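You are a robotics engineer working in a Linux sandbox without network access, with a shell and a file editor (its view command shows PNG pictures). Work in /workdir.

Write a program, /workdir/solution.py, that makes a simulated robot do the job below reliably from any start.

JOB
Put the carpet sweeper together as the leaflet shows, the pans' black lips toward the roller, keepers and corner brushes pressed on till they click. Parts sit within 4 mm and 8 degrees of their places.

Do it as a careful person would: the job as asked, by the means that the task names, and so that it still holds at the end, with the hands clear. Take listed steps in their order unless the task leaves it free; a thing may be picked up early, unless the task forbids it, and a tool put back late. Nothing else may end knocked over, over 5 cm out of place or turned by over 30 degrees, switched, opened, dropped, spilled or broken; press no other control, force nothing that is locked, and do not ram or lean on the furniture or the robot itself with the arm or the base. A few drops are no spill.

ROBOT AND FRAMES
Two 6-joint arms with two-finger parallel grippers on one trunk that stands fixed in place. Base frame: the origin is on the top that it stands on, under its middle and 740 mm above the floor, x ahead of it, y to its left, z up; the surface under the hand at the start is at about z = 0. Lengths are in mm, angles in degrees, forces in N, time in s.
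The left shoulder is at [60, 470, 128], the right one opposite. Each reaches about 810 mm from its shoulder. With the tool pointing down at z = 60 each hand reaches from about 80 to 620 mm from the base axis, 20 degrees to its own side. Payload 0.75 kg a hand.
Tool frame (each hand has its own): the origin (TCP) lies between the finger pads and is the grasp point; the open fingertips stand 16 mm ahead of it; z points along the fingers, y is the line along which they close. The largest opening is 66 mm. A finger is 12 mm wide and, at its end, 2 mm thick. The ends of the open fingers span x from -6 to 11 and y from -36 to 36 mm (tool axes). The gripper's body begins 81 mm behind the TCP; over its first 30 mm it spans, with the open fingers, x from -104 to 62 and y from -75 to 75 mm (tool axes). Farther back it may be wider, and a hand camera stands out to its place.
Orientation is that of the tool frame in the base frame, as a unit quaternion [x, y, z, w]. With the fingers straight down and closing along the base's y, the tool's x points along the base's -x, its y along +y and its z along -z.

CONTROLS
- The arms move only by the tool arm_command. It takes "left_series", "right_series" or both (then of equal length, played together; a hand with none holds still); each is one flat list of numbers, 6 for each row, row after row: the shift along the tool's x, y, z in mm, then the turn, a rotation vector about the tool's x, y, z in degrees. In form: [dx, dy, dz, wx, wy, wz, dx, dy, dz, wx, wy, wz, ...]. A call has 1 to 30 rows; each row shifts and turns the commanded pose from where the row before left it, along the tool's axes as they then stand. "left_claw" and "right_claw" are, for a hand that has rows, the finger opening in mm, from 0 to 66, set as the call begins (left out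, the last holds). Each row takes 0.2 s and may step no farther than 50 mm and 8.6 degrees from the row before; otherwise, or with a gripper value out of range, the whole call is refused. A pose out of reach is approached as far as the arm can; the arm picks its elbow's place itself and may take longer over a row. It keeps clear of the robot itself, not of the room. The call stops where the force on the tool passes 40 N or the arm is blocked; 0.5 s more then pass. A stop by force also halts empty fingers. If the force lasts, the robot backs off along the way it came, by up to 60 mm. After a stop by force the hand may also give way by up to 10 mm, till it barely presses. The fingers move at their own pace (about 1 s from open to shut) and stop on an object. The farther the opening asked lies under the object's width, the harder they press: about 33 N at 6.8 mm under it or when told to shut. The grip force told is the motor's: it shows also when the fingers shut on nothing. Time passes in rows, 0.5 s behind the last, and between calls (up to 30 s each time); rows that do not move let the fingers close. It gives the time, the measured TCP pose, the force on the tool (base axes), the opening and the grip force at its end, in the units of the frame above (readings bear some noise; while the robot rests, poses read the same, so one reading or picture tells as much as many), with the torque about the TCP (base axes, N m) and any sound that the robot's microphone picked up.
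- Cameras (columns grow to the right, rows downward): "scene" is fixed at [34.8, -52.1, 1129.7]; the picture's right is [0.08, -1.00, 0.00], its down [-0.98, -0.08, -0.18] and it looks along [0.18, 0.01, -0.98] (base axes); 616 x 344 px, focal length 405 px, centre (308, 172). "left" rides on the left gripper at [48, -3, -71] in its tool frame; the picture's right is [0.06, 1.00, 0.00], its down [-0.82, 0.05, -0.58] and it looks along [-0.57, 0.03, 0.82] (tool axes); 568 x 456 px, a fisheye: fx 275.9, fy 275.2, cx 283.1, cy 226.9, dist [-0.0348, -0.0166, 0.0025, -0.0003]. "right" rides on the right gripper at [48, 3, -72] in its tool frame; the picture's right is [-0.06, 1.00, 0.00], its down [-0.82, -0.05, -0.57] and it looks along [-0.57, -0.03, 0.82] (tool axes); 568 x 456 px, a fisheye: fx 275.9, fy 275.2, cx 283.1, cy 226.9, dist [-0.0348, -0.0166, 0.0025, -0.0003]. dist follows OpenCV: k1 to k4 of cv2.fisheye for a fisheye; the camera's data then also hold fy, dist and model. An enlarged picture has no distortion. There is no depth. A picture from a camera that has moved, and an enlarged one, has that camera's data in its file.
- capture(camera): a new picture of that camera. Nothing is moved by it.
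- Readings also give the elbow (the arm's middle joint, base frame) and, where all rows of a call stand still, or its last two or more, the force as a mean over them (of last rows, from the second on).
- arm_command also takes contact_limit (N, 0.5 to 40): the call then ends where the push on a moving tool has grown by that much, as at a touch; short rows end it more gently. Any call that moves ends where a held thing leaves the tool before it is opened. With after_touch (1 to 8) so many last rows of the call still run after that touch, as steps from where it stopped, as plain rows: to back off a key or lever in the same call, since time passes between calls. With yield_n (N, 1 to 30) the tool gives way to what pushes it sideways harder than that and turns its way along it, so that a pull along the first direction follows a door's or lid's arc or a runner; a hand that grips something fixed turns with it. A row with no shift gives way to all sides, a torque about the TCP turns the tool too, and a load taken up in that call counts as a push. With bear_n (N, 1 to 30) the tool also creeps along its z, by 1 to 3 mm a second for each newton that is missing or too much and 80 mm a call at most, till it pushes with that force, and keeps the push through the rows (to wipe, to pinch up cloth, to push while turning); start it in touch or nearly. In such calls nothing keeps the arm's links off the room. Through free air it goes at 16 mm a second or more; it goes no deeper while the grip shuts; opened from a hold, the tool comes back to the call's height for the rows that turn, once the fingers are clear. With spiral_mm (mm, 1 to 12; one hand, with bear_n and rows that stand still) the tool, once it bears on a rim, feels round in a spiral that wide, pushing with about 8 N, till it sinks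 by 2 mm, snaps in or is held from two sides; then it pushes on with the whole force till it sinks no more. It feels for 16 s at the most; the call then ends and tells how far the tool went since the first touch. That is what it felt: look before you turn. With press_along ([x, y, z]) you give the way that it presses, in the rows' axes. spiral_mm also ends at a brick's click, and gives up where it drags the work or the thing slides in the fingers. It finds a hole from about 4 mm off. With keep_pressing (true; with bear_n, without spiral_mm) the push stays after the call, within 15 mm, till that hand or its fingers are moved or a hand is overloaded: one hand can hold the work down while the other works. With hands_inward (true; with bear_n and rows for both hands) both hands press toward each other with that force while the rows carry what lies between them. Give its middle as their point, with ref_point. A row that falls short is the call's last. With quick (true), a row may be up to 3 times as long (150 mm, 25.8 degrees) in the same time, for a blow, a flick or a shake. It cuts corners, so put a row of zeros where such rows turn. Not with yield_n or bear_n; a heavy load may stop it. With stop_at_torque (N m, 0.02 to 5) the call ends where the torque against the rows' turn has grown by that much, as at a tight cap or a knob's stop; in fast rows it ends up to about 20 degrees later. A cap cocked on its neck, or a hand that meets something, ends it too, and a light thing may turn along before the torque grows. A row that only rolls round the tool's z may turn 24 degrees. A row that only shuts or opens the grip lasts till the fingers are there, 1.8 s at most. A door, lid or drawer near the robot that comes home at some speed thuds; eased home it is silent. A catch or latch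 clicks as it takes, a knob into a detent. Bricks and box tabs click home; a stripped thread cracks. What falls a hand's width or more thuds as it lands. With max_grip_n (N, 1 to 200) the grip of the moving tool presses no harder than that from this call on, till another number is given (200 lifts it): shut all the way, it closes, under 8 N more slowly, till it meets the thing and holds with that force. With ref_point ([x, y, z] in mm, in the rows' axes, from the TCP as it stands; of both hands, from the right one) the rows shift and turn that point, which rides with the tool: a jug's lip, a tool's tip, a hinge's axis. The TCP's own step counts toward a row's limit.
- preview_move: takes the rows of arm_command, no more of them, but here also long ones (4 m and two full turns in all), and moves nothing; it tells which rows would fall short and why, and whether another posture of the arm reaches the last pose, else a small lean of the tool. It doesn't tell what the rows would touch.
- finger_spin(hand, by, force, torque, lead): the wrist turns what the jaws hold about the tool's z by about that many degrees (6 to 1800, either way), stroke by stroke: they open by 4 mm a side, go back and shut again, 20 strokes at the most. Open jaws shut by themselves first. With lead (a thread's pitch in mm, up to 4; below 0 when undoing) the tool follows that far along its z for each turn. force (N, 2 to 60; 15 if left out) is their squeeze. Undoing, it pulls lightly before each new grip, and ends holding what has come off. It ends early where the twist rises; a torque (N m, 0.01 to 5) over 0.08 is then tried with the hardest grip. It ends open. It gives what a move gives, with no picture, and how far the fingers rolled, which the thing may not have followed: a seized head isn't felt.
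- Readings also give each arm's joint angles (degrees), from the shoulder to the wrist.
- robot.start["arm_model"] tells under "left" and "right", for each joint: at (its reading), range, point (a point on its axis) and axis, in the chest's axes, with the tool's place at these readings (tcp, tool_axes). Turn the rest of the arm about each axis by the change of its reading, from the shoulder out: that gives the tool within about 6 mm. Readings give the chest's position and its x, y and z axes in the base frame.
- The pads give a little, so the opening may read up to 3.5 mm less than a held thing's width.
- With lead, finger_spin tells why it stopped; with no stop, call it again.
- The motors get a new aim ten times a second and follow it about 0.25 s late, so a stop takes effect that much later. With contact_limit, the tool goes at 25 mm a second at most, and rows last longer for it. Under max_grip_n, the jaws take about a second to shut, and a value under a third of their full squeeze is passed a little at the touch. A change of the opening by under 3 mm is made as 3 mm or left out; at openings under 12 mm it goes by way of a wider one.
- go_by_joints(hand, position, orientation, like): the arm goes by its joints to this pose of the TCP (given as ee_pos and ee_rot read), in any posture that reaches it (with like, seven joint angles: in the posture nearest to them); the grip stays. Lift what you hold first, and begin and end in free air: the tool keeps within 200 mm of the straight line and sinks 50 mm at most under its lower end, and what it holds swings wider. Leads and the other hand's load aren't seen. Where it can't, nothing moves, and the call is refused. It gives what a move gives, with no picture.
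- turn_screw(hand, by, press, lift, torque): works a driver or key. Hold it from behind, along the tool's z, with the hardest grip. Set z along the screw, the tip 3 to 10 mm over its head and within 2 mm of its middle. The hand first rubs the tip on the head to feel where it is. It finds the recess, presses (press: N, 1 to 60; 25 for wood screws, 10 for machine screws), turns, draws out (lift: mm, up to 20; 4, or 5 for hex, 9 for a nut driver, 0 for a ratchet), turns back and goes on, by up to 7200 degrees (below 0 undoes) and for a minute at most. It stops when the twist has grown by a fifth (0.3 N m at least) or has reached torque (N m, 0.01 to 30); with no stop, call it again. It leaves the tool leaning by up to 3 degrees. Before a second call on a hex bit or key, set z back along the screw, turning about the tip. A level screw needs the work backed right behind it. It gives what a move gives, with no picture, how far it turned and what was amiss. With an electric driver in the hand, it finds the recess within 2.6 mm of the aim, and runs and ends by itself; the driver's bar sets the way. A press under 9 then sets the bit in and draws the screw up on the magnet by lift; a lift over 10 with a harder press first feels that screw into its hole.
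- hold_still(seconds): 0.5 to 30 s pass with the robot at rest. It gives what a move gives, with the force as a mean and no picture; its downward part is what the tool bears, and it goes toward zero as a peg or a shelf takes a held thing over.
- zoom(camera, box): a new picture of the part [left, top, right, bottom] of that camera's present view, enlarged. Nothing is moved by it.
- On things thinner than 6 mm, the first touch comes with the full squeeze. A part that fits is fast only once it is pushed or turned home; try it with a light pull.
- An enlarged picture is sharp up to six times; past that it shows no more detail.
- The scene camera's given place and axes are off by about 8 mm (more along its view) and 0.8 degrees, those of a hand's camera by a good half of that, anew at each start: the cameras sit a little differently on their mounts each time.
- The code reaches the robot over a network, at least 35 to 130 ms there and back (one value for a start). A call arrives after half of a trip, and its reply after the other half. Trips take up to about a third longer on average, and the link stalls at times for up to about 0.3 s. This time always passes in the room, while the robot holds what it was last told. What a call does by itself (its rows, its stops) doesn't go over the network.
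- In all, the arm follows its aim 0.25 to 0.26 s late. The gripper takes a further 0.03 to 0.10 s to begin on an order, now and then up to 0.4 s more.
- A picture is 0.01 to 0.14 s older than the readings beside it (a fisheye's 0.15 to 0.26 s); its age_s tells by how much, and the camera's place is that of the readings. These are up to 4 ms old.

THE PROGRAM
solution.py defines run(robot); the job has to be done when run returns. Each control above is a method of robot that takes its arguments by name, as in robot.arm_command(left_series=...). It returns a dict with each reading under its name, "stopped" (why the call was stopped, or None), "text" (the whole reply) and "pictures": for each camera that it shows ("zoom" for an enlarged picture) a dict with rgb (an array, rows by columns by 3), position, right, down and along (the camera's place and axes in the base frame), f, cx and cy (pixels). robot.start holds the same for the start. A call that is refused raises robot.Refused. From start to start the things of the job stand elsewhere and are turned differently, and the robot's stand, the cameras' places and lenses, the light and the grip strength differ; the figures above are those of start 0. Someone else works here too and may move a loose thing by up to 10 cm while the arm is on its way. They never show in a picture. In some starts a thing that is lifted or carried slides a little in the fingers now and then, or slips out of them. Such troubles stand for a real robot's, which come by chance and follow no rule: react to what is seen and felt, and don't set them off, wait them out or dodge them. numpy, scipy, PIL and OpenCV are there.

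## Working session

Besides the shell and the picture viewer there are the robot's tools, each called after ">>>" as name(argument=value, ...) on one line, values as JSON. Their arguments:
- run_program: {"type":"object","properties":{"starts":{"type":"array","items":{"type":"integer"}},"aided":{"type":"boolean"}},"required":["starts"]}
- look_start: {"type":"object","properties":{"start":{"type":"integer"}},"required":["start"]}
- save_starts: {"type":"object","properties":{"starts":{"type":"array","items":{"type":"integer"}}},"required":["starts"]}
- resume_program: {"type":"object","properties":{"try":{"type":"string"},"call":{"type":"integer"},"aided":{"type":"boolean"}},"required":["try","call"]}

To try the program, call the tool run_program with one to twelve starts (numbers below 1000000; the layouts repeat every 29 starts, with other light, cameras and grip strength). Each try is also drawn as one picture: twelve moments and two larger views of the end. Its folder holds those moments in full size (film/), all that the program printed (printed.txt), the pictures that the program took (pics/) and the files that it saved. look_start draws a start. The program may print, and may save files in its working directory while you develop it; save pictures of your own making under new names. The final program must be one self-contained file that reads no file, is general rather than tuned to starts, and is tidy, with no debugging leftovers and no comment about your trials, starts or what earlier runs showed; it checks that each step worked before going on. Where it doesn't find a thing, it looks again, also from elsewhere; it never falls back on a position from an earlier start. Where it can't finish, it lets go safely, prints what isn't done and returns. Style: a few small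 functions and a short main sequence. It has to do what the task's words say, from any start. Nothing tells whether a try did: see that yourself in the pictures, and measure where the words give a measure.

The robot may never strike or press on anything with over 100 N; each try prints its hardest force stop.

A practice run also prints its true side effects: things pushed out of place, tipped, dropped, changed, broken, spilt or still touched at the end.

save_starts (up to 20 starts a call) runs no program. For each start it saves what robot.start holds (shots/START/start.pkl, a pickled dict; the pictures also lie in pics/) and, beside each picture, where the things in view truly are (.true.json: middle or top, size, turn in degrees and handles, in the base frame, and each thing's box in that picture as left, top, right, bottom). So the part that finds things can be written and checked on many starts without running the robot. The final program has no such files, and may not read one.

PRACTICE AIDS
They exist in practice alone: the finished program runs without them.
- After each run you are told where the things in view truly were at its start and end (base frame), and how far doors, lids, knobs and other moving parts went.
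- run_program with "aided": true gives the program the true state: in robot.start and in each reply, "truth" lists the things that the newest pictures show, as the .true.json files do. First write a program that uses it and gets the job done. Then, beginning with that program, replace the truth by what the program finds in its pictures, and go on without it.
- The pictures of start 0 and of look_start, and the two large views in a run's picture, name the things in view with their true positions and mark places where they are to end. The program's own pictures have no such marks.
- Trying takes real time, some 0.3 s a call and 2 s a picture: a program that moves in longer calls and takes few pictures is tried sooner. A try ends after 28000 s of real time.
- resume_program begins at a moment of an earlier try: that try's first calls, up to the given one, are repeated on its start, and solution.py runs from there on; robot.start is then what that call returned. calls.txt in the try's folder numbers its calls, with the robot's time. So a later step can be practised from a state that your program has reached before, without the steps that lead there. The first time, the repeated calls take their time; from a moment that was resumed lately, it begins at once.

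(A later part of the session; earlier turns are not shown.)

```bash
cd /workdir/dev; cat p8_plan.py
```

```text
# ---------------------------------------------------------------- choosing grips and ways

class Relief:
    """How high things stand over each square millimetre of the table, and within three margins round it."""

    MARGINS = ((1, 100.0), (3, 1.0), (8, 0.4))  # each with the cost of coming that near

    def __init__(self, solids, wall):
        heights, self.wall = np.zeros(EXTENT.astype(int), np.float32), wall
        slices = [(z, points[points[:, 2] > z - 1]) for points in solids for z in np.unique(points[:, 2].round())]
        for z, points in sorted(slices, key=lambda piece: piece[0]):
            outline = cv2.convexHull((8 * (points[:, :2] - CORNER))[:, ::-1].astype(np.int32))
            cv2.fillConvexPoly(heights, outline, z, shift=3)
        discs = (cv2.getStructuringElement(cv2.MORPH_ELLIPSE, (2 * m - 1,) * 2) for m, _ in self.MARGINS)
        self.heights = [cv2.dilate(heights, disc) + min(m, 2) - 1 for disc, (m, _) in zip(discs, self.MARGINS)]

    @staticmethod
    def cell(points):
        return tuple(np.moveaxis((points[..., :2] - CORNER).round().clip(0, EXTENT - 1).astype(int), -1, 0))

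    def ground(self, points):
        return self.heights[0][self.cell(points)]

    def crowding(self, points):
        """The cost of having clouds of points where they are; far out it counts on walls."""
        (x, y, z), cell = np.moveaxis(points, -1, 0), self.cell(points)
        near = sum(cost * (z < heights[cell]).any(-1) for heights, (_, cost) in zip(self.heights, self.MARGINS))
        return near + np.maximum(np.maximum(x - self.wall, np.abs(y) - 560), 0).max(-1) / 25


def efforts(kind, holds, pose, relief, gap, failures=()):
    """For each arm and grip, what it costs to hold the part at this pose, and with which of the part's turns.

    It costs more to hold it much as it was held in one of the failures, each an arm's side and a tool pose."""
    tools = pose @ kind.turns[:, None] @ np.array([grip.tool for grip in holds])
    tilt = np.degrees(np.arccos(-tools[..., 2, 2].clip(-1, 1)))
    camera_height = tools[..., 2, :3] @ [48, 0, -71]
    cost = (tilt / 25) ** 2 + 100 * (tilt > 53) + (86 - camera_height) / 50 + [grip.cost for grip in holds]
    cost += (tools[..., 2, 1] / 0.13) ** 2 + 100 * (np.abs(tools[..., 2, 1]) > 0.68)
    for i, j in np.argwhere(cost < 100):
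        hand = hand_points(round(holds[j].width + 2 * gap), True)
        crowding = relief.crowding(apply(tools[i, j], hand))
        if crowding >= 100 and holds[j].cost >= SPARE:  # as a last resort the fingers' edges may graze something
            crowding = 30 + relief.crowding(apply(tools[i, j], hand * [0.65, 1, 1] + [1, 0, -1]))
        cost[i, j] += crowding
    cost = np.array([cost + strain(side, tools) for side in SIDE])
    for side, tool in failures:
        alike = np.exp(-(((tools - tool) / [0.6, 0.6, 0.6, 25]) ** 2).sum((-1, -2)))
        cost += np.multiply.outer([1 + (other == side) for other in SIDE], alike)
    return cost.min(1), cost.argmin(1)


def free_spots(kind, relief, wood):
    """Roomy poses for a part on bare table that both arms may reach, at all headings."""
    bare = wood & (relief.heights[0][::int(CELL), ::int(CELL)] < 2)
    room = CELL * cv2.distanceTransform(bare.astype(np.uint8), cv2.DIST_L2, 5)
    for rest, yaw in itertools.product(kind.layings, range(0, 360, 30)):
        places = RNG.uniform([90, -220], [280, 220], (150, 2))
        outline = apply(turn(z=yaw) @ rest, kind.shape.p[::5])[:, :2]
        free = room[tuple(((places[:, None] + outline - CORNER) / CELL).astype(int).T)].min(0)
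        worth = np.minimum(free, 45) - np.abs(places[:, 1]) / 6 - 100 * (free < 12)
        yield from (shift(*places[i]) @ turn(z=yaw) @ rest for i in np.argsort(-worth)[:2] if free[i] >= 12)


def easiest(relief, side, tools, costs, opening):
    """The one of the tool poses that costs least, strain and crowding counted in."""
    crowding = [relief.crowding(apply(tool, hand_points(opening))) for tool in tools]
    return tools[np.argmin(costs + crowding + strain(side, tools))]


def slants(point, leans):
    """Poses at a point with z pointing down, at all headings and these leans, and the cost of each lean."""
    yaws, leans = np.array(list(itertools.product(range(0, 360, 15), leans))).T
    return np.array([downward(point, yaw, lean) for yaw, lean in zip(yaws, leans)]), leans


Leg = collections.namedtuple("Leg", "side part grip goal landing final")
REGRIP = 4.0  # the cost of putting a part down on the way


def easiest_leg(bench, parts, holds, seat, failures):
    """The cost of the easiest way to bring one of the parts to a seat, by way of the table if need be, and its first leg."""
    def links(take):
        return np.array([take[0] + put for put, _ in ends])

    kind, goals = parts[0].kind, [seat]
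    starts = [efforts(kind, holds, part.pose, bench.relief(part), GAP, failures) for part in parts]
    cost, turns = efforts(kind, holds, seat, bench.relief(*parts), GAP / 3, failures)
    ends = [(cost + [100 * (grip.cost >= SPARE) for grip in holds], turns)]
    lands = [0]  # for each goal, the one in which the part ends when it is let go there
    if min(links(start).min() for start in starts) > REGRIP + 1:
        relief = bench.relief()
        goals += free_spots(kind, relief, bench.wood)
        tips = [(j, goal @ tip) for j, goal in enumerate(goals) if abs(goal[2, 2]) < 0.1 for tip in kind.tipped]
        lands = [*range(len(goals)), *(j for j, _ in tips)]
        goals += [goal for _, goal in tips]
        ends += [efforts(kind, holds, goal, relief, GAP) for goal in goals[1:]]
    between = np.array([links(ends[j]).min((1, 2)) for j in lands]) + REGRIP
    onward = np.r_[0, between[1:, 0]]
    onward = np.minimum(onward, (between + onward).min(1))
    total = np.array([links(start) for start in starts]) + onward[:, None, None]
    i, j, arm, g = np.unravel_index(total.argmin(), total.shape)
    first, last = kind.turns[starts[i][1][arm, g]], kind.turns[ends[j][1][arm, g]]
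    if DEBUG: print(' plan', list(SIDE)[arm], g, holds[g].width, 'cost', round(starts[i][0][arm,g],1), round(ends[j][0][arm,g],1), round(onward[j],1), 'to', unstep(goals[j]).round())
    grip, spin = holds[g]._replace(tool=first @ holds[g].tool), last @ inv(first)
    return total.min(), Leg(list(SIDE)[arm], parts[i], grip, goals[j] @ spin, goals[lands[j]] @ spin, j == 0)


def plan(bench, kind, seat, failures):
    """The next leg on the way to fill a seat; a part that lies on the housing goes first."""
    parts = [part for part in bench.loose(kind) if bench.over_housing(part.pose[:3, 3])] or bench.loose(kind)
    cost, leg = easiest_leg(bench, parts, kind.grips, bench.housing @ kind.seats[seat], failures)
    if cost > 2 * SPARE + 3 * REGRIP:
        holds = kind.grips + [grip for pinch in kind.pinches for grip in spare_grips(kind.shape, *pinch)]
        cost, leg = easiest_leg(bench, parts, holds, bench.housing @ kind.seats[seat], failures)
    if cost >= 100:
        leg.part.astray = True
        raise Setback(f"there is no way to take hold of the {kind.name} where it lies")
    return leg


def resting_place(bench, arm, origin):
    """Where to leave the held part: on bare table if the grip allows it, else where it came from."""
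    kind, relief, places = arm.load.kind, bench.relief(arm.load), [(20, origin)]
    for spot in free_spots(kind, relief, bench.wood):
        costs, turns = efforts(kind, [Grip(inv(arm.held), arm.opening())], spot, relief, GAP)
        mine = list(SIDE).index(arm.side), 0
        places.append((costs[mine], spot @ kind.turns[turns[mine]]))
    return min(places, key=lambda place: place[0])[1]
```

```bash
cd /workdir/dev; cat p5_arm.py p6_cal.py p4_kin.py
```

```text
# ---------------------------------------------------------------- moving an arm

class Setback(Exception):
    """A step did not come off; the reason is the message."""


class GiveUp(Exception):
    """The job cannot be finished; the reason is the message."""


def offset(tool, goal, point):
    """How far a point of the hand has to go to a goal, and its turn about the vertical as the way of a part's end."""
    return np.r_[apply(goal, point) - apply(tool, point), 1.6 * unstep(goal @ inv(tool))[5]]


class Arm:
    """One arm, spoken to in true poses: it makes up for the joints' offsets and friction."""

    def __init__(self, robot, side):
        self.robot, self.side, self.reading = robot, side, robot.start
        self.offsets, self.mount = np.zeros(6), np.zeros(6)
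        first = View(robot.start["pictures"][side])
        self.camera, self.cast, self.wood_share = inv(self.read_pose()) @ first.pose, first.cast, first.wood_share
        self.command, self.tied = self.read_pose(), False
        self.learnt, self.heard, self.asked = np.zeros((3, 6)), "", OPEN
        self.load, self.held = None, None  # the part in the fingers, and its pose in the tool's axes

    def note(self, reply):
        self.reading = reply
        self.heard += reply.get("heard") or ""
        if DEBUG and reply.get("heard"): print('  HEARD', reply["heard"])

    def read_pose(self):
        rotation = Rotation.from_quat(self.reading[self.side + "_ee_rot"]).as_matrix()
        return frame(self.reading[self.side + "_ee_pos"], rotation)

    def joints(self):
        return joints_for(self.side, self.read_pose()) + self.offsets

    def tool(self):
        return forward(self.side, self.joints())

    def opening(self):
        return self.reading[self.side + "_opening"]

    def holds(self):
        return self.asked == 0 and self.opening() > 1.5

    def eye(self, read_joints):
        return forward(self.side, read_joints + self.offsets) @ step(self.mount) @ self.camera

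    def look(self):
        view = View(self.robot.capture(camera=self.side)["pictures"][self.side])
        if view.wood_share > self.wood_share:
            self.cast, self.wood_share = view.cast, view.wood_share
        view.balance(self.cast)
        view.read_joints, view.opening = joints_for(self.side, self.read_pose()), self.opening()
        return self.place_view(view)

    def place_view(self, view):
        view.pose, view.tool = self.eye(view.read_joints), forward(self.side, view.read_joints + self.offsets)
        view.hidden = [(FINGER, view.tool @ side @ shift(y=view.opening / 2), 1.0) for side in (np.eye(4), MIRROR)]
        return view

    def aim(self, q, way):
        """The command that brings the joints to q, each going its way (1, -1, or 0 to stay stuck)."""
        out = norm(forward(self.side, q)[:2, 3] - shoulder(self.side)[:2])
        sag = np.array([0, -0.0024 * out, -0.5, 0, 0, 0])
        friction = np.array([0.22, 0.1 + 0.0013 * out, 0.6, 0.22, 0.25, 0.3])
        learnt = np.where(way == 0, self.learnt[1:].mean(0), self.learnt[way, range(6)])
        return forward(self.side, q - self.offsets + sag + friction * way + learnt)

    def tie(self):
        """Makes the command known, after a start or a stop; where that is refused, it is done after the next move."""
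        self.command, self.tied = self.read_pose(), False
        with contextlib.suppress(self.robot.Refused):
            self.note(self.robot.go_by_joints(hand=self.side, position=self.command[:3, 3].tolist(),
                                              orientation=self.reading[self.side + "_ee_rot"]))
            self.tied = True

    def send(self, poses, opening=None, **options):
        rows = []
        for pose in poses:
            change = unstep(inv(self.command) @ pose)
            pieces = int(max(norm(change[:3]) / 48, norm(change[3:]) / 8.3)) + 1
            for left in range(pieces, 0, -1):
                rows.append(unstep(inv(self.command) @ pose) / left)
                self.command = self.command @ step(rows[-1])
        if opening is not None:
            options[self.side + "_claw"] = self.asked = float(opening)
        for i in range(0, len(rows), 30):
            series = {self.side + "_series": np.ravel(rows[i:i + 30]).tolist()}
            self.note(self.robot.arm_command(**series, **options))
            if reason := self.reading["stopped"] or "out of reach" in self.reading["text"] and "out of reach":
                self.tie()
                raise Setback(reason)
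        if not self.tied:
            self.tie()

    def follow(self, path, learn=True, rest=False, **options):
        """Moves through a list of joint angles."""
        ways = np.diff([self.joints(), *path], axis=0)
        ways = (np.sign(ways) * (np.abs(ways) > 0.02)).astype(int)
        poses = [self.aim(q, way) for q, way in zip(path, ways)]
        self.send(poses + poses[-1:] * (1 + rest) + [self.aim(path[-1], 0 * ways[-1])] * rest, **options)
        if learn:
            self.learnt[ways[-1], range(6)] += 0.25 * np.clip(path[-1] - self.joints(), -0.5, 0.5)

    def route(self, start, goal, pace=35.0):
        """Joint angles from pose to pose: straight if they are near, else swinging round the shoulder."""
        a, b = joints_for(self.side, start), joints_for(self.side, goal)
        length = norm(goal[:3, 3] - start[:3, 3])
        count = int(max(length / pace, np.abs(b - a).max() / 7)) + 1
        path = []
        for f in np.arange(1, count + 1) / count:
            pose = forward(self.side, a + f * (b - a))
            first = 0 if length < 150 else 2
            pose[first:3, 3] = (start + f * (goal - start))[first:3, 3]
            path.append(joints_for(self.side, pose).clip(*LIMITS))
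        return path

    def move(self, *goals, pace=35.0, **options):
        poses = [self.tool(), *goals]
        self.follow([q for a, b in zip(poses, poses[1:]) for q in self.route(a, b, pace)], **options)

    def effects(self, point):
        """How a point of the hand shifts, and the hand turns about the vertical, per degree of each joint."""
        q, tool = self.joints(), self.tool()
        return np.array([offset(tool, forward(self.side, q + 0.1 * joint), point) / 0.1 for joint in np.eye(6)])

    def nudge(self, error, point, joints):
        """The change of these joints that takes up an error; without the shoulder, the height is left as it is."""
        rows = [0, 1, 2, 3] if 1 in joints else [0, 1, 3]
        effect, change = self.effects(point)[joints][:, rows], np.zeros(6)
        change[joints] = np.linalg.solve(effect @ effect.T + 0.05 * np.eye(len(joints)), effect @ error[rows])
        change[joints] *= np.abs(change[joints]) * norm(effect) > 0.3
        return change

    def settle(self, goal, point, tolerance=0.5):
        """Brings a point of the hand to where the goal has it, in small steps of the wrist, which sticks least."""
        for _ in range(8):
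            error = offset(self.tool(), goal, point)
            level = abs(error[2]) < 2 * tolerance
            if level and max(norm(error[:2]), abs(error[3])) < tolerance:
                return
            if norm(error) > 4.5:
                self.move(goal, rest=True)
            else:
                self.follow([self.joints() + self.nudge(error, point, [1, 3, 4, 5][int(level):])], rest=True)

    def lower(self, drop, point):
        """Goes straight down, or till the hand or its load meets something.

        The shoulder alone leads at first, as joints that break loose one after the other would swerve."""
        q, first = self.joints(), self.nudge(np.array([0, 0, -min(drop, 8), 0]), point, [1, 3, 4, 5])
        rest = self.route(forward(self.side, q + first), shift(z=-drop) @ self.tool(), 4) if drop > 8 else []
        try:
            self.follow([q + first * f for f in (0.3, 0.65, 1)] + rest, learn=False, contact_limit=10)
        except Setback as why:
            if DEBUG: print('  touch', self.reading[self.side + '_force'])

    def press(self, force):
        """Pushes straight down with the fingertips, and eases off again."""
        q, lean = self.joints(), -force * np.degrees(self.effects(FINGERTIPS)[:, 2]) / 1000 / STIFFNESS
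        for shares in ((0.4, 0.8, 1, 1, 1), (0.5, 0.15)):
            self.send([self.aim(q + share * lean, np.zeros(6, int)) for share in shares])
            if DEBUG: print('  push', force, offset(forward(self.side, q), self.tool(), FINGERTIPS).round(1), self.reading[self.side + '_force'])

    def set_fingers(self, opening):
        self.send([self.command], opening)


# ---------------------------------------------------------------- calibration

def outlines(view, mask, z, least=12):
    """For each patch of a mask, its outline as it would lie on a level."""
    contours, _ = cv2.findContours(mask.astype(np.uint8), cv2.RETR_EXTERNAL, cv2.CHAIN_APPROX_NONE)
    return [view.on_level(c[:, 0], z) for c in contours if cv2.contourArea(c) >= least]


def rectangle(points):
    """Middle, heading of the long side, length and width of the smallest rectangle round points."""
    middle, (a, b), angle = cv2.minAreaRect(points[:, :2].astype(np.float32))
    return np.array(middle), angle + 90 * (b > a), max(a, b), min(a, b)


def find_housing(view):
    """The housing's pose in a view that shows a good part of it, or None."""
    best, best_share = None, 0.4
    for points in outlines(view, view.colour("red") > 0.5, 30, 300):
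        middle, angle, length, width = rectangle(points)
        if 150 < length < 420 and 100 < middle[0] < 560 and abs(middle[1]) < 350:
            for quarter in (0, 90):
                guess = shift(*middle) @ turn(z=wrap(angle + quarter, 180))
                pose, share = fit(HOUSING, guess, [25, 25, 12, 1.5, 1.5, 5], [view])
                if share > best_share:
                    best, best_share = shift(*pose[:2, 3]) @ turn(z=heading(pose[:2, 0])), share
    return best


def fit_mount(arm, views):
    """Where the camera sits on the hand, from the open fingers' ends in its pictures."""
    end = FINGER_END + [0, OPEN / 2, 0]
    ends = Shape(1.0, dark=[end, end * [1, -1, 1]])
    ends.keep(ends.p[:, 2] > -19)
    for view in views:
        view.pose, view.hidden = arm.camera, []
    pose, share = max((fit(ends, np.eye(4), [5, 5, 5, 0.5, 0.5, 0.5], views) for _ in range(3)), key=lambda f: f[1])
    arm.mount = unstep(inv(pose))
    return pose, share


def solve_offsets(sightings, fingers, housing):
    """Sets the arms' offsets so that all sightings of the housing agree; gives its pose and their misses."""
    arms = list(fingers)

    def use(x):
        for arm, part in zip(arms, x[3:].reshape(-1, 12)):
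            arm.offsets, arm.mount = part[:6], part[6:]
        return shift(*x[:2]) @ turn(z=x[2])

    def misses(x):
        back = inv(use(x))
        return np.array([unstep(back @ arm.eye(q) @ seen) * [1, 1, 1, 3, 3, 3] for arm, q, seen in sightings])

    def cost(x):
        return np.concatenate([misses(x).ravel() / 0.5] + [
            np.r_[arm.offsets / 3, arm.mount / [6, 6, 6, 0.6, 0.6, 0.6],
                  unstep(step(arm.mount) @ fingers[arm]) / [0.3, 0.2, 0.4, 0.7, 0.7, 0.4]] for arm in arms])

    start = np.concatenate([housing[:2, 3], [heading(housing[:2, 0])]] + [np.r_[a.offsets, a.mount] for a in arms])
    x = least_squares(cost, start, loss="soft_l1", f_scale=2, x_scale="jac", max_nfev=25).x
    return use(x), norm(misses(x))


SIGHTS = [(15, 0, 0, 200), (30, 15, -45, 140), (5, -15, -95, 130), (0, 0, -40, 110), (5, 15, 20, 140),
          (30, 0, 80, 130), (20, -20, 30, 190)]  # lean, sway, spin and depth of the looks at the housing


def sight_housing(arm, housing):
    """Looks at the housing from several sides; gives the sightings and where the fingers show."""
    sightings, views, sign = [], [], SIDE[arm.side]
    for lean, sway, spin, depth in SIGHTS:
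        arm.move(facing(arm.side, apply(housing, [0, 0, 30]), depth, lean, sign * sway, sign * spin))
        views.append(arm.look())
        pose, share = fit(HOUSING, housing, [20, 20, 12, 3, 3, 4], views[-1:])
        if share > 0.5:
            sightings.append((arm, views[-1].read_joints, inv(views[-1].pose) @ pose))
            housing = shift(*pose[:2, 3]) @ turn(z=heading(pose[:2, 0]))
    return sightings, fit_mount(arm, views[::2])[0]


# ---------------------------------------------------------------- the arms' geometry

SIDE = {"left": 1, "right": -1}
UPPER, FORE, HAND = np.array([59.5, 0, 300.0]), 300.0, 199.7
LIMITS = np.array([[-170, -100, 22, -170, 12, -170], [170, 68, 174, 170, 122, 170]])
STIFFNESS = np.array([4.8, 4.8, 4.0, 1.2, 1.2, 1.2])  # N m per degree that a joint is held back


def shoulder(side):
    return np.array([60.0, 470.0 * SIDE[side], 128.0])


def links(side, q):
    """The frames behind each of the six joints; the last one is the tool's."""
    T, frames = frame(shoulder(side)), []
    for move in (turn(z=q[0]), turn(y=q[1]), frame(UPPER) @ turn(y=q[2]), shift(z=FORE) @ turn(z=q[3]),
                 turn(y=q[4]), turn(z=q[5]) @ shift(z=HAND)):
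        T = T @ move
        frames.append(T)
    return frames


def forward(side, q):
    return links(side, q)[-1]


def wrist_from_shoulder(side, tools):
    return tools[..., :3, 3] - HAND * tools[..., :3, 2] - shoulder(side)


def joints_for(side, tools):
    """The joint angles (elbow up) for tool poses; the arm is stretched if a pose lies too far out."""
    x, y, z = np.moveaxis(wrist_from_shoulder(side, tools), -1, 0)
    out, upper, crank = np.hypot(x, y), norm(UPPER), np.arctan2(UPPER[0], UPPER[2])
    bend = np.arccos(np.clip((out ** 2 + z ** 2 - upper ** 2 - FORE ** 2) / (2 * upper * FORE), -1, 1))
    slope = np.arctan2(out, z) - np.arctan2(FORE * np.sin(bend), upper + FORE * np.cos(bend)) + bend
    swing = np.arctan2(y, x)
    along = np.stack([np.cos(swing) * np.sin(slope), np.sin(swing) * np.sin(slope), np.cos(slope)], -1)
    across = np.stack([-np.sin(swing), np.cos(swing), 0 * swing], -1)
    R = np.stack([np.cross(across, along), across, along], -2) @ tools[..., :3, :3]
    return np.degrees(np.stack([swing, slope - bend - crank, bend + crank, np.arctan2(R[..., 1, 2], R[..., 0, 2]),
                                np.arccos(R[..., 2, 2].clip(-1, 1)), np.arctan2(R[..., 2, 1], -R[..., 2, 0])], -1))


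def strain(side, tools):
    """How ill an arm is suited to work at tool poses: 0 is easy, 100 and more is out of the question."""
    q = joints_for(side, tools)
    reach = norm(wrist_from_shoulder(side, tools) + 40 * UP)
    elbow = UPPER[0] * np.cos(np.radians(q[..., 1])) + UPPER[2] * np.sin(np.radians(q[..., 1]))
    overhang = np.maximum(elbow * np.sin(np.radians(q[..., 0])) * SIDE[side], -elbow / 2) * (elbow < 0)
    room = np.minimum(q - LIMITS[0], LIMITS[1] - q).min(-1)
    return (3 * ramp(reach, 520, 590) ** 2 + ramp(room, 20, 5) + ramp(overhang, 0, 50)
            + 100 * ((reach > 590) | (room < 5) | (overhang > 50)))


def within_reach(side, tool, reach=580):
    """The pose, drawn back towards the shoulder as far as the arm needs it."""
    while norm(wrist := wrist_from_shoulder(side, tool)) > reach:
        tool = shift(*-3 * unit(wrist[:2])) @ tool
    return tool


def downward(p, yaw=0.0, pitch=0.0, roll=0.0):
    """A tool pose with the fingers down; at yaw 0 the camera is on the robot's side of them."""
    return frame(p) @ turn(z=yaw) @ turn(y=180) @ turn(y=pitch) @ turn(x=roll)


def facing(side, target, depth, lean=0.0, sway=0.0, spin=0.0):
    """A tool pose from which the hand's camera sees a point."""
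    pose = frame(target) @ turn(z=heading(target - shoulder(side))) @ turn(y=180 - lean) @ turn(x=sway) @ turn(z=spin)
    return within_reach(side, pose @ shift(-15, 0, -depth), 560)
```

```bash
cd /workdir/dev; cat p1_geom.py p2_shapes.py
```

```text
import collections
import contextlib
import copy
import dataclasses
import functools
import itertools
import operator

import cv2
import numpy as np
from scipy import ndimage
from scipy.optimize import least_squares
from scipy.spatial import ConvexHull
from scipy.spatial.transform import Rotation

RNG = np.random.default_rng(0)
UP = np.array([0.0, 0.0, 1.0])
score_of = operator.itemgetter(0)


# ---------------------------------------------------------------- poses (4 x 4; mm, degrees)

def frame(p=(0, 0, 0), R=None):
    T = np.eye(4)
    T[:3, 3] = p
    if R is not None:
        T[:3, :3] = R
    return T


def turn(x=0.0, y=0.0, z=0.0):
    return frame(R=Rotation.from_rotvec([x, y, z], degrees=True).as_matrix())


def shift(x=0.0, y=0.0, z=0.0):
    return frame((x, y, z))


def about(point, change):
    """A change of pose, carried out about a point."""
    return shift(*point) @ change @ inv(shift(*point))


def step(v):
    """The pose change made of a shift and a rotation vector."""
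    return shift(*v[:3]) @ turn(*v[3:])


def unstep(T):
    return np.r_[T[:3, 3], Rotation.from_matrix(T[:3, :3]).as_rotvec(degrees=True)]


def inv(T):
    return frame(-T[:3, :3].T @ T[:3, 3], T[:3, :3].T)


def apply(T, points):
    return np.asarray(points, float) @ T[:3, :3].T + T[:3, 3]


def norm(v):
    return np.linalg.norm(v, axis=-1)


def unit(v):
    return v / np.maximum(norm(v), 1e-9)[..., None]


def heading(v):
    return np.degrees(np.arctan2(v[1], v[0]))


def wrap(angle, period=360.0):
    return (angle + period / 2) % period - period / 2


# ---------------------------------------------------------------- shapes made of convex solids

def box(xs, ys, zs):
    return np.array(list(itertools.product(xs, ys, zs)), float)


def rod(axis, profile, sides=24):
    """A solid of revolution; the profile lists (place along the axis, radius)."""
    angles = np.arange(sides) * 2 * np.pi / sides
    points = [(r * np.cos(a), r * np.sin(a), h) for h, r in profile for a in angles]
    return np.roll(points, axis + 1, axis=1)


def mirrored(*solids):
    """Each solid in all four quadrants (once where it is symmetric itself)."""
    found = {}
    for points, sx, sy in itertools.product(solids, (1, -1), (1, -1)):
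        twin = points * [sx, sy, 1]
        found[frozenset(map(tuple, twin.round(3)))] = twin
    return list(found.values())


class Shape:
    """Solids by colour, with points along their edges to be matched in pictures.

    An edge point has its place p, its direction t and the normals a and b of the faces that meet there."""

    def __init__(self, spacing=3.0, marks=(), **solids):
        planes, edges, self.solids = [], [], []
        self.paints = np.array([colour for colour, group in solids.items() for _ in group])
        for colour, group in solids.items():
            for points in group:
                hull = ConvexHull(points)
                planes.append(np.unique(hull.equations.round(5), axis=0))
                edges += [(*e, colour, False) for e in self.edges_of(hull, spacing)]
                self.solids.append(points)
        edges += [(p, np.cross(UP, dark), UP, unit(UP + 0.6 * dark), colour, True) for p, dark in marks]
        self.planes = np.vstack(planes)
        self.first = np.cumsum([0] + [len(p) for p in planes[:-1]])
        self.edges = p, _, a, b, _, marked = list(map(np.array, zip(*edges)))
        inward_a, inward_b = unit(a * (a * b).sum(1)[:, None] - b), unit(b * (a * b).sum(1)[:, None] - a)
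        self.keep(marked | ~self.contains(p + 0.1 * a + 0.3 * inward_a) & ~self.contains(p + 0.1 * b + 0.3 * inward_b))

    def keep(self, which):
        self.edges = self.p, self.t, self.a, self.b, self.colour, self.marked = [v[which] for v in self.edges]
        self.sharp = (self.a * self.b).sum(1) < 0.9

    @staticmethod
    def edges_of(hull, spacing):
        for i, j in zip(np.repeat(np.arange(len(hull.simplices)), 3), hull.neighbors.ravel()):
            a, b = hull.equations[i, :3], hull.equations[j, :3]
            if i < j and a @ b < 0.9999:
                p, q = hull.points[np.intersect1d(hull.simplices[i], hull.simplices[j])]
                n = max(1, int(norm(q - p) / spacing))
                for f in (np.arange(n) + 0.5) / n:
                    yield p + f * (q - p), unit(q - p), a, b

    def distance(self, points):
        """Roughly how far points lie outside the shape (below 0 inside)."""
        height = points @ self.planes[:, :3].T + self.planes[:, 3]
        return np.maximum.reduceat(height, self.first, axis=1).min(1)

    def contains(self, points):
        return self.distance(points) < 0

    def crossings(self, points, eye, margin=0.0):
        """For each point and solid: at what share of the way to the eye the line leaves it (0 if it misses it)."""
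        h0 = (points + 0.6 * unit(eye - points)) @ self.planes[:, :3].T + self.planes[:, 3] - margin
        h1 = self.planes[:, :3] @ eye + self.planes[:, 3] - margin
        slope = h1 - h0
        slope[np.abs(slope) < 1e-9] = 1e-9
        cross = -h0 / slope
        enter = np.maximum.reduceat(np.where(slope < 0, cross, 0), self.first, axis=1)
        leave = np.minimum.reduceat(np.where(slope > 0, cross, 1), self.first, axis=1).clip(0, 1)
        return leave * (enter < leave)

    def hides(self, points, eye, margin=0.0, colours=None):
        """Whether the shape (or what it has of each point's colour) stands between the eye and the points."""
        crossed = self.crossings(points, eye, margin) > 0
        return (crossed if colours is None else crossed & (colours[:, None] == self.paints)).any(1)

    def shows(self, colour, points, eye, covered=0.0):
        """Whether the eye sees this colour of the shape before the points, given what share of the way is covered."""
        crossings = self.crossings(points, eye)
        return (crossings.max(1) > covered) & (self.paints[crossings.argmax(1)] == colour)


# ---------------------------------------------------------------- the things (z up; origin: see each)

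def tooth(x0, x1, ys, z0, bevel0=1.4, bevel1=1.4):
    """A piece of the housing's wall between two slots with bevelled mouths."""
    return np.vstack([box((x0, x1), ys, (z0, 41.4)), box((x0 + bevel0, x1 - bevel1), ys, (44,))])


def make_housing():
    """Origin on the table under its middle; x along the rails, y along the roller."""
    rail, wall = (84, 96), (126, 130)
    return Shape(4.0, red=mirrored(
        box((-110, 110), (-130, 130), (0, 4)), box((105.5, 110), (-126, 126), (4, 43.6)),
        box((-110, 110), wall, (4, 33)), tooth(-48.4, 48.4, wall, 33), tooth(55.6, 110, wall, 33, bevel1=0),
        box((-105.5, 105.5), rail, (4, 25.6)), box((-27, 27), rail, (25.6, 34.8)), box((33, 105.5), rail, (25.6, 33)),
        tooth(3.6, 27, rail, 34.8), tooth(33, 48.4, rail, 33), tooth(55.6, 76.8, rail, 33),
        tooth(83.4, 105.5, rail, 33, bevel1=0),
        box((76.8, 83.4), (84, 86.6), (33, 42.2)), box((76.8, 83.4), (93.5, 96), (33, 42.2)),
        box((82.5, 105.5), (96, 126), (4, 37.1)), rod(2, [(37.1, 3.5), (45.9, 3.5), (47.3, 2.3)], 8) + [92.5, 111, 0]),
        rubber=mirrored(box((110, 114), (-120, 120), (8, 20))))


HOUSING = make_housing()

# The leaflet leans back from its lower edge; the hands keep off it by a margin.
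LEAFLET = Shape(8.0, white=[apply(turn(y=30), box((0, 3), (-210, 210), (8, 308)))])
LEAFLET_ZONE = [apply(turn(y=30), box((-14, 3), (-220, 220), (h, h + 12))) for h in range(0, 320, 12)]

# The robot's mast and the feet of its arms.
FIXTURES = [rod(2, [(0, radius), (height, radius)]) + [x, y, 0] for x, y, radius, height in (
    (0, 0, 54, 60), (0, 0, 30, 900), *((60, y, *size) for y in (470, -470) for size in ((112, 90), (102, 135), (55, 190))))]

# In the tool's axes, with the gripper shut: the end of one finger, all of it, and the body with its camera.
FINGER_END = np.vstack([box((-1.7, 8.6), (0.1, 0.2), (16,)), box((-13.9, 16), (3.2, 15), (-20,))])
FINGER_ROOT = box((-26, 33), (4, 29), (-55,))
FINGER = Shape(6.0, dark=[np.vstack([FINGER_END, FINGER_ROOT]), np.vstack([FINGER_ROOT, box((-22, 33), (4, 60), (-76,))])])
BODY = Shape(30.0, dark=[box((-22, 27), (-80, 80), (-107, -76)), box((38, 66), (-14, 14), (-100, -71)),
                         box((-120, -60), (-30, 30), (-150, -100)), rod(2, [(-200, 35), (-107, 35)], 6)])
FINGERTIPS = np.array([3.5, 0, 16])
MIRROR = np.diag([1.0, -1.0, 1.0, 1.0])
OPEN = 66.0
STANDOFF = shift(15, 0, -100)  # from a grip back to where the hand looks at the part first


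@functools.cache
def hand_points(opening, withdrawn=False):
    """Points all over the hand; if asked, also those of its body at the stand-off."""
    finger = np.vstack([FINGER.p, FINGER_END]) + [0, opening / 2, 0]
    body = np.vstack([BODY.p, *BODY.solids])
    return np.vstack([finger, finger * [1, -1, 1], body, apply(STANDOFF, body)[:len(body) * withdrawn]])


Grip = collections.namedtuple("Grip", "tool width cost roll", defaults=(0, 0))
GAP = 6.0  # room between an open finger and the part
SPARE = 8.0  # the cost of a grip that serves only to get a part out of a bad place


def grips(base, width, leans, sink=0.0, slides=(0,), rolls=(0,), cost=0.0):
    """Ways to hold a part with the fingertips at the origin of a pose, closing along its y and coming down its z.

    The hand may face either way, slide towards its camera, lean about the line of its jaws (then it stays higher
    by up to `sink`) and be rolled, so that the part has to turn as the fingers close."""
    return [Grip(base @ turn(z=yaw) @ turn(y=180) @ shift(slide, 0, -sink * abs(np.sin(np.radians(lean))))
                 @ turn(y=lean) @ turn(x=roll) @ shift(*-FINGERTIPS), width, cost, roll)
            for yaw in (0, 180) for slide in slides for lean in leans for roll in rolls]


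def spare_grips(shape, line, width, places, depth=2):
    """Grips that close along the y of a pose at these places, from all round that line, as far as the hand clears the part."""
    def clear(tool, opening):
        points = apply(inv(tool), shape.p)
        folded = np.c_[points[:, 0], np.abs(points[:, 1]) - opening / 2, points[:, 2]]
        return not (FINGER.contains(folded).any() or BODY.contains(points).any()
                    or shape.contains(apply(tool, hand_points(opening))).any())

    tools = [shift(*place) @ line @ turn(y=lean) @ turn(z=yaw) @ shift(*depth * UP - FINGERTIPS)
             for place in places for lean in np.arange(0, 360, 22.5) for yaw in (0, 180)]
    return [Grip(tool, width, SPARE) for tool in tools if clear(tool, width + 2) and clear(tool, width + 2 * GAP)]


@dataclasses.dataclass(eq=False)
class Kind:
    """A kind of part. Its origin is its middle, its long side lies along y, and z is up when it is fitted."""
    name: str
    shape: Shape
    colour: str  # the colour of the patch that it makes from above
    level: float  # the height of that patch
    long: bool
    seats: list  # where it belongs, in the housing's axes
    depth: float  # how far above its seat it first meets the housing
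    grips: list
    pinches: list  # where else it can be held, as told to spare_grips
    rests: list  # how it may stand or lie when it is looked for
    layings: list = None  # how it may be put down, if otherwise
    tipped: list = ()  # from lying on its side to poses out of which it falls there
    round_about: int = None  # the axis about which it is round
    reversible: bool = True  # whether a half turn about z leaves it the same
    stud: tuple = None  # where to press on it to make it click

    def __post_init__(self):
        def on_table(poses):
            return [shift(z=-apply(pose, np.vstack(self.shape.solids))[:, 2].min()) @ pose for pose in poses]

        self.rests, self.layings = on_table(self.rests), on_table(self.layings or self.rests)
        self.turns = np.array([turn(z=a) for a in (0, 180)[:1 + self.reversible]])
        self.free = np.ones(3)
        if self.round_about:
            self.free[self.round_about] = 0.02
            spins = [turn(*a * np.eye(3)[self.round_about]) for a in range(0, 360, 15)]
            self.turns = np.array([a @ b for a in self.turns for b in spins])

    def spread(self, pose, moves, turns):
        """How far a pose may be off, put from the axes in which the pose is given into the part's own."""
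        share = pose[:3, :3] ** 2
        return np.r_[moves @ share, turns @ share * self.free]


ACROSS, ALONG, THROUGH, LEANS = turn(z=90), np.eye(4), turn(x=90), range(-50, 51, 10)
UPRIGHT, ON_SIDES, CORNERS = [np.eye(4)], [turn(y=90)], list(itertools.product((1, -1), (-1, 1)))
# The rings of tufts on a corner brush: points on their rims, each with the way to the dark gap beside it.
TUFTS = [(11.5 * UP + (2.68 * ring + 0.72 * way) * out, way * out) for ring, way in (
    (1, 1), (2, -1), (2, 1), (3, -1), (3, 1), (4, -1)) for out in rod(2, [(0, 1)], 7 * ring)]

ROLLER = Kind(
    "roller", Shape(steel=[rod(1, [(-82, 9.5), (82, 9.5)]), rod(1, [(-95, 3), (95, 3)], 12)],
                    bristles=[rod(1, [(-77.5, 20.7), (77.5, 20.7)])]),
    "bristles", 32, True, [shift(z=37.8)], 9.2, grips(shift(z=-9) @ ACROSS, 42, LEANS, 5, slides=(28,)),
    [(ACROSS, 42, [(0, 0, 0), (0, 55, 0)], 8)], UPRIGHT, round_about=1)
COMB = Kind(
    "comb", Shape(yellow=[box((-2.5, 2.5), (-95, 95), (-7.7, 9.2)), box((-2.5, 2.5), (-15, 15), (9.2, 24.5)),
                          box((-1.75, 1.75), (-80, 80), (-24.5, -7.7))]),
    "yellow", 35, True, [shift(x, 0, 35.2) for x in (30, -30)], 16.5,
    grips(shift(z=12.5) @ ACROSS, 5, LEANS, 5) + grips(shift(z=12.5), 30, (-52, -45, 45, 52), 5, slides=(-2, 2), cost=4),
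    [(ACROSS, 5, [(0, 0, 16), (0, 40, 2), (0, 80, 2), (0, 0, -15), (0, 50, -15)]), (ALONG, 30, [(0, 0, 16)]),
     (THROUGH, 33.7, [(0, 45, -7.6)], 1.5), (THROUGH, 17, [(0, 88, 0.7)], 1.5)],
    UPRIGHT + ON_SIDES, ON_SIDES, [about((2.5, 0, 24.5), turn(y=50)), about((1.75, 0, -24.5), turn(y=-50))])
PAN = Kind(
    "pan", Shape(white=[box((-31, 31), (-82.5, 82.5), (8.5, 11.5)), box((-3.8, 3.8), (-24.5, 24.5), (11.5, 26)),
                        box((28, 31), (-82.5, 82.5), (-26, 8.5)), box((-31, 28), (79, 82.5), (-25, 8.5)),
                        box((-31, 28), (-82.5, -79), (-25, 8.5))],
                 dark=[box((-29.7, -20), (-80, 80), (11.5, 11.9))]),
    "white", 40, True, [turn(z=a) @ shift(73, 0, 30) for a in (0, 180)], 40, grips(shift(z=15) @ ACROSS, 7.6, LEANS, 5),
    [(ACROSS, 7.6, [(0, 0, 19)]), (ALONG, 49, [(0, 0, 18)]), (ALONG, 3.5, box((-17, 12), (-80.7, 80.7), (-12,))),
     (ACROSS, 3, box((29.5,), (-45, 0, 45), (-14,))), (THROUGH, 3, box((-18,), (-45, 0, 45), (10,)))],
    UPRIGHT, UPRIGHT + ON_SIDES + [turn(y=-90)], reversible=False)
BRUSH = Kind(
    "corner brush", Shape(1.5, TUFTS, olive=[rod(2, [(-11.5, 11), (2.5, 11)]), rod(2, [(2.5, 10), (11.5, 11.2)])]),
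    "olive", 18, False, [shift(92.5 * x, 111 * y, 49.2) for x, y in CORNERS], 11,
    grips(shift(z=-0.5), 22, (*LEANS, -90, 90), 5) + grips(turn(y=180), 22, (-45, 0, 45), 5, cost=3),
    [(turn(x=a), 22 + 9 * abs(np.sin(np.radians(2 * a))), [(0, 0, 0)], 0) for a in range(0, 180, 15)],
    UPRIGHT + [turn(x=90)], round_about=2, reversible=False, stud=(0, 0, 11.5))
WHEEL = Kind(
    "wheel", Shape(2.0, dark=[rod(1, [(-7, 23.5), (-5.5, 25), (5.5, 25), (7, 23.5)])],
                   white=[rod(1, [(-7.5, 17), (7.5, 17)]), rod(1, [(-13.5, 5), (-11.5, 7), (11.5, 7), (13.5, 5)], 12)],
                   steel=[rod(1, [(-21, 3), (21, 3)], 12)]),
    "dark", 36, False, [shift(52 * x, 111 * y, 36) for x, y in CORNERS], 15,
    grips(shift(z=13), 14, (0,)) + grips(shift(z=-4) @ ACROSS, 50, LEANS, 5, cost=3),
    [(ACROSS, 50, [(0, 0, 0)], 3)], UPRIGHT + [turn(x=56)], round_about=1)
KEEPER = Kind(
    "keeper", Shape(blue=[box((-6, 6), (-88, 88), (-2.1, 2.8)), box((-5.75, 5.75), (-16, 16), (2.8, 11.5))]
                    + mirrored(rod(2, [(-11.5, 2), (-2.1, 2.7)], 16) + [0, 80, 0])),
    "blue", 14, True, [shift(0, y, 47.3) @ turn(z=90) for y in (90, -90)], 9.4,
    grips(shift(z=4) @ ACROSS, 11.5, LEANS, 5) + grips(shift(z=4.5), 32, (-90, -45, 45, 90), 5, cost=6)
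    + grips(shift(-3, 0, 0.3) @ turn(y=90) @ ACROSS, 5, (0,), slides=(30,), rolls=(-18, 0, 18), cost=3)
    + grips(shift(z=4.5) @ turn(y=180) @ ACROSS, 12, (-15, 0, 15), 5),
    [(ACROSS, 12, [(0, 0, 5), (0, 30, 0), (0, 60, 0)]), (ALONG, 32, [(0, 0, 7)]), (THROUGH, 5, [(0, 30, 0.3), (0, 60, 0.3)])],
    UPRIGHT + ON_SIDES, tipped=[about((6, 0, 11.5), turn(y=50))], stud=(0, 0, 11.5))
KINDS = [ROLLER, COMB, PAN, BRUSH, WHEEL, KEEPER]  # in the leaflet's order
```

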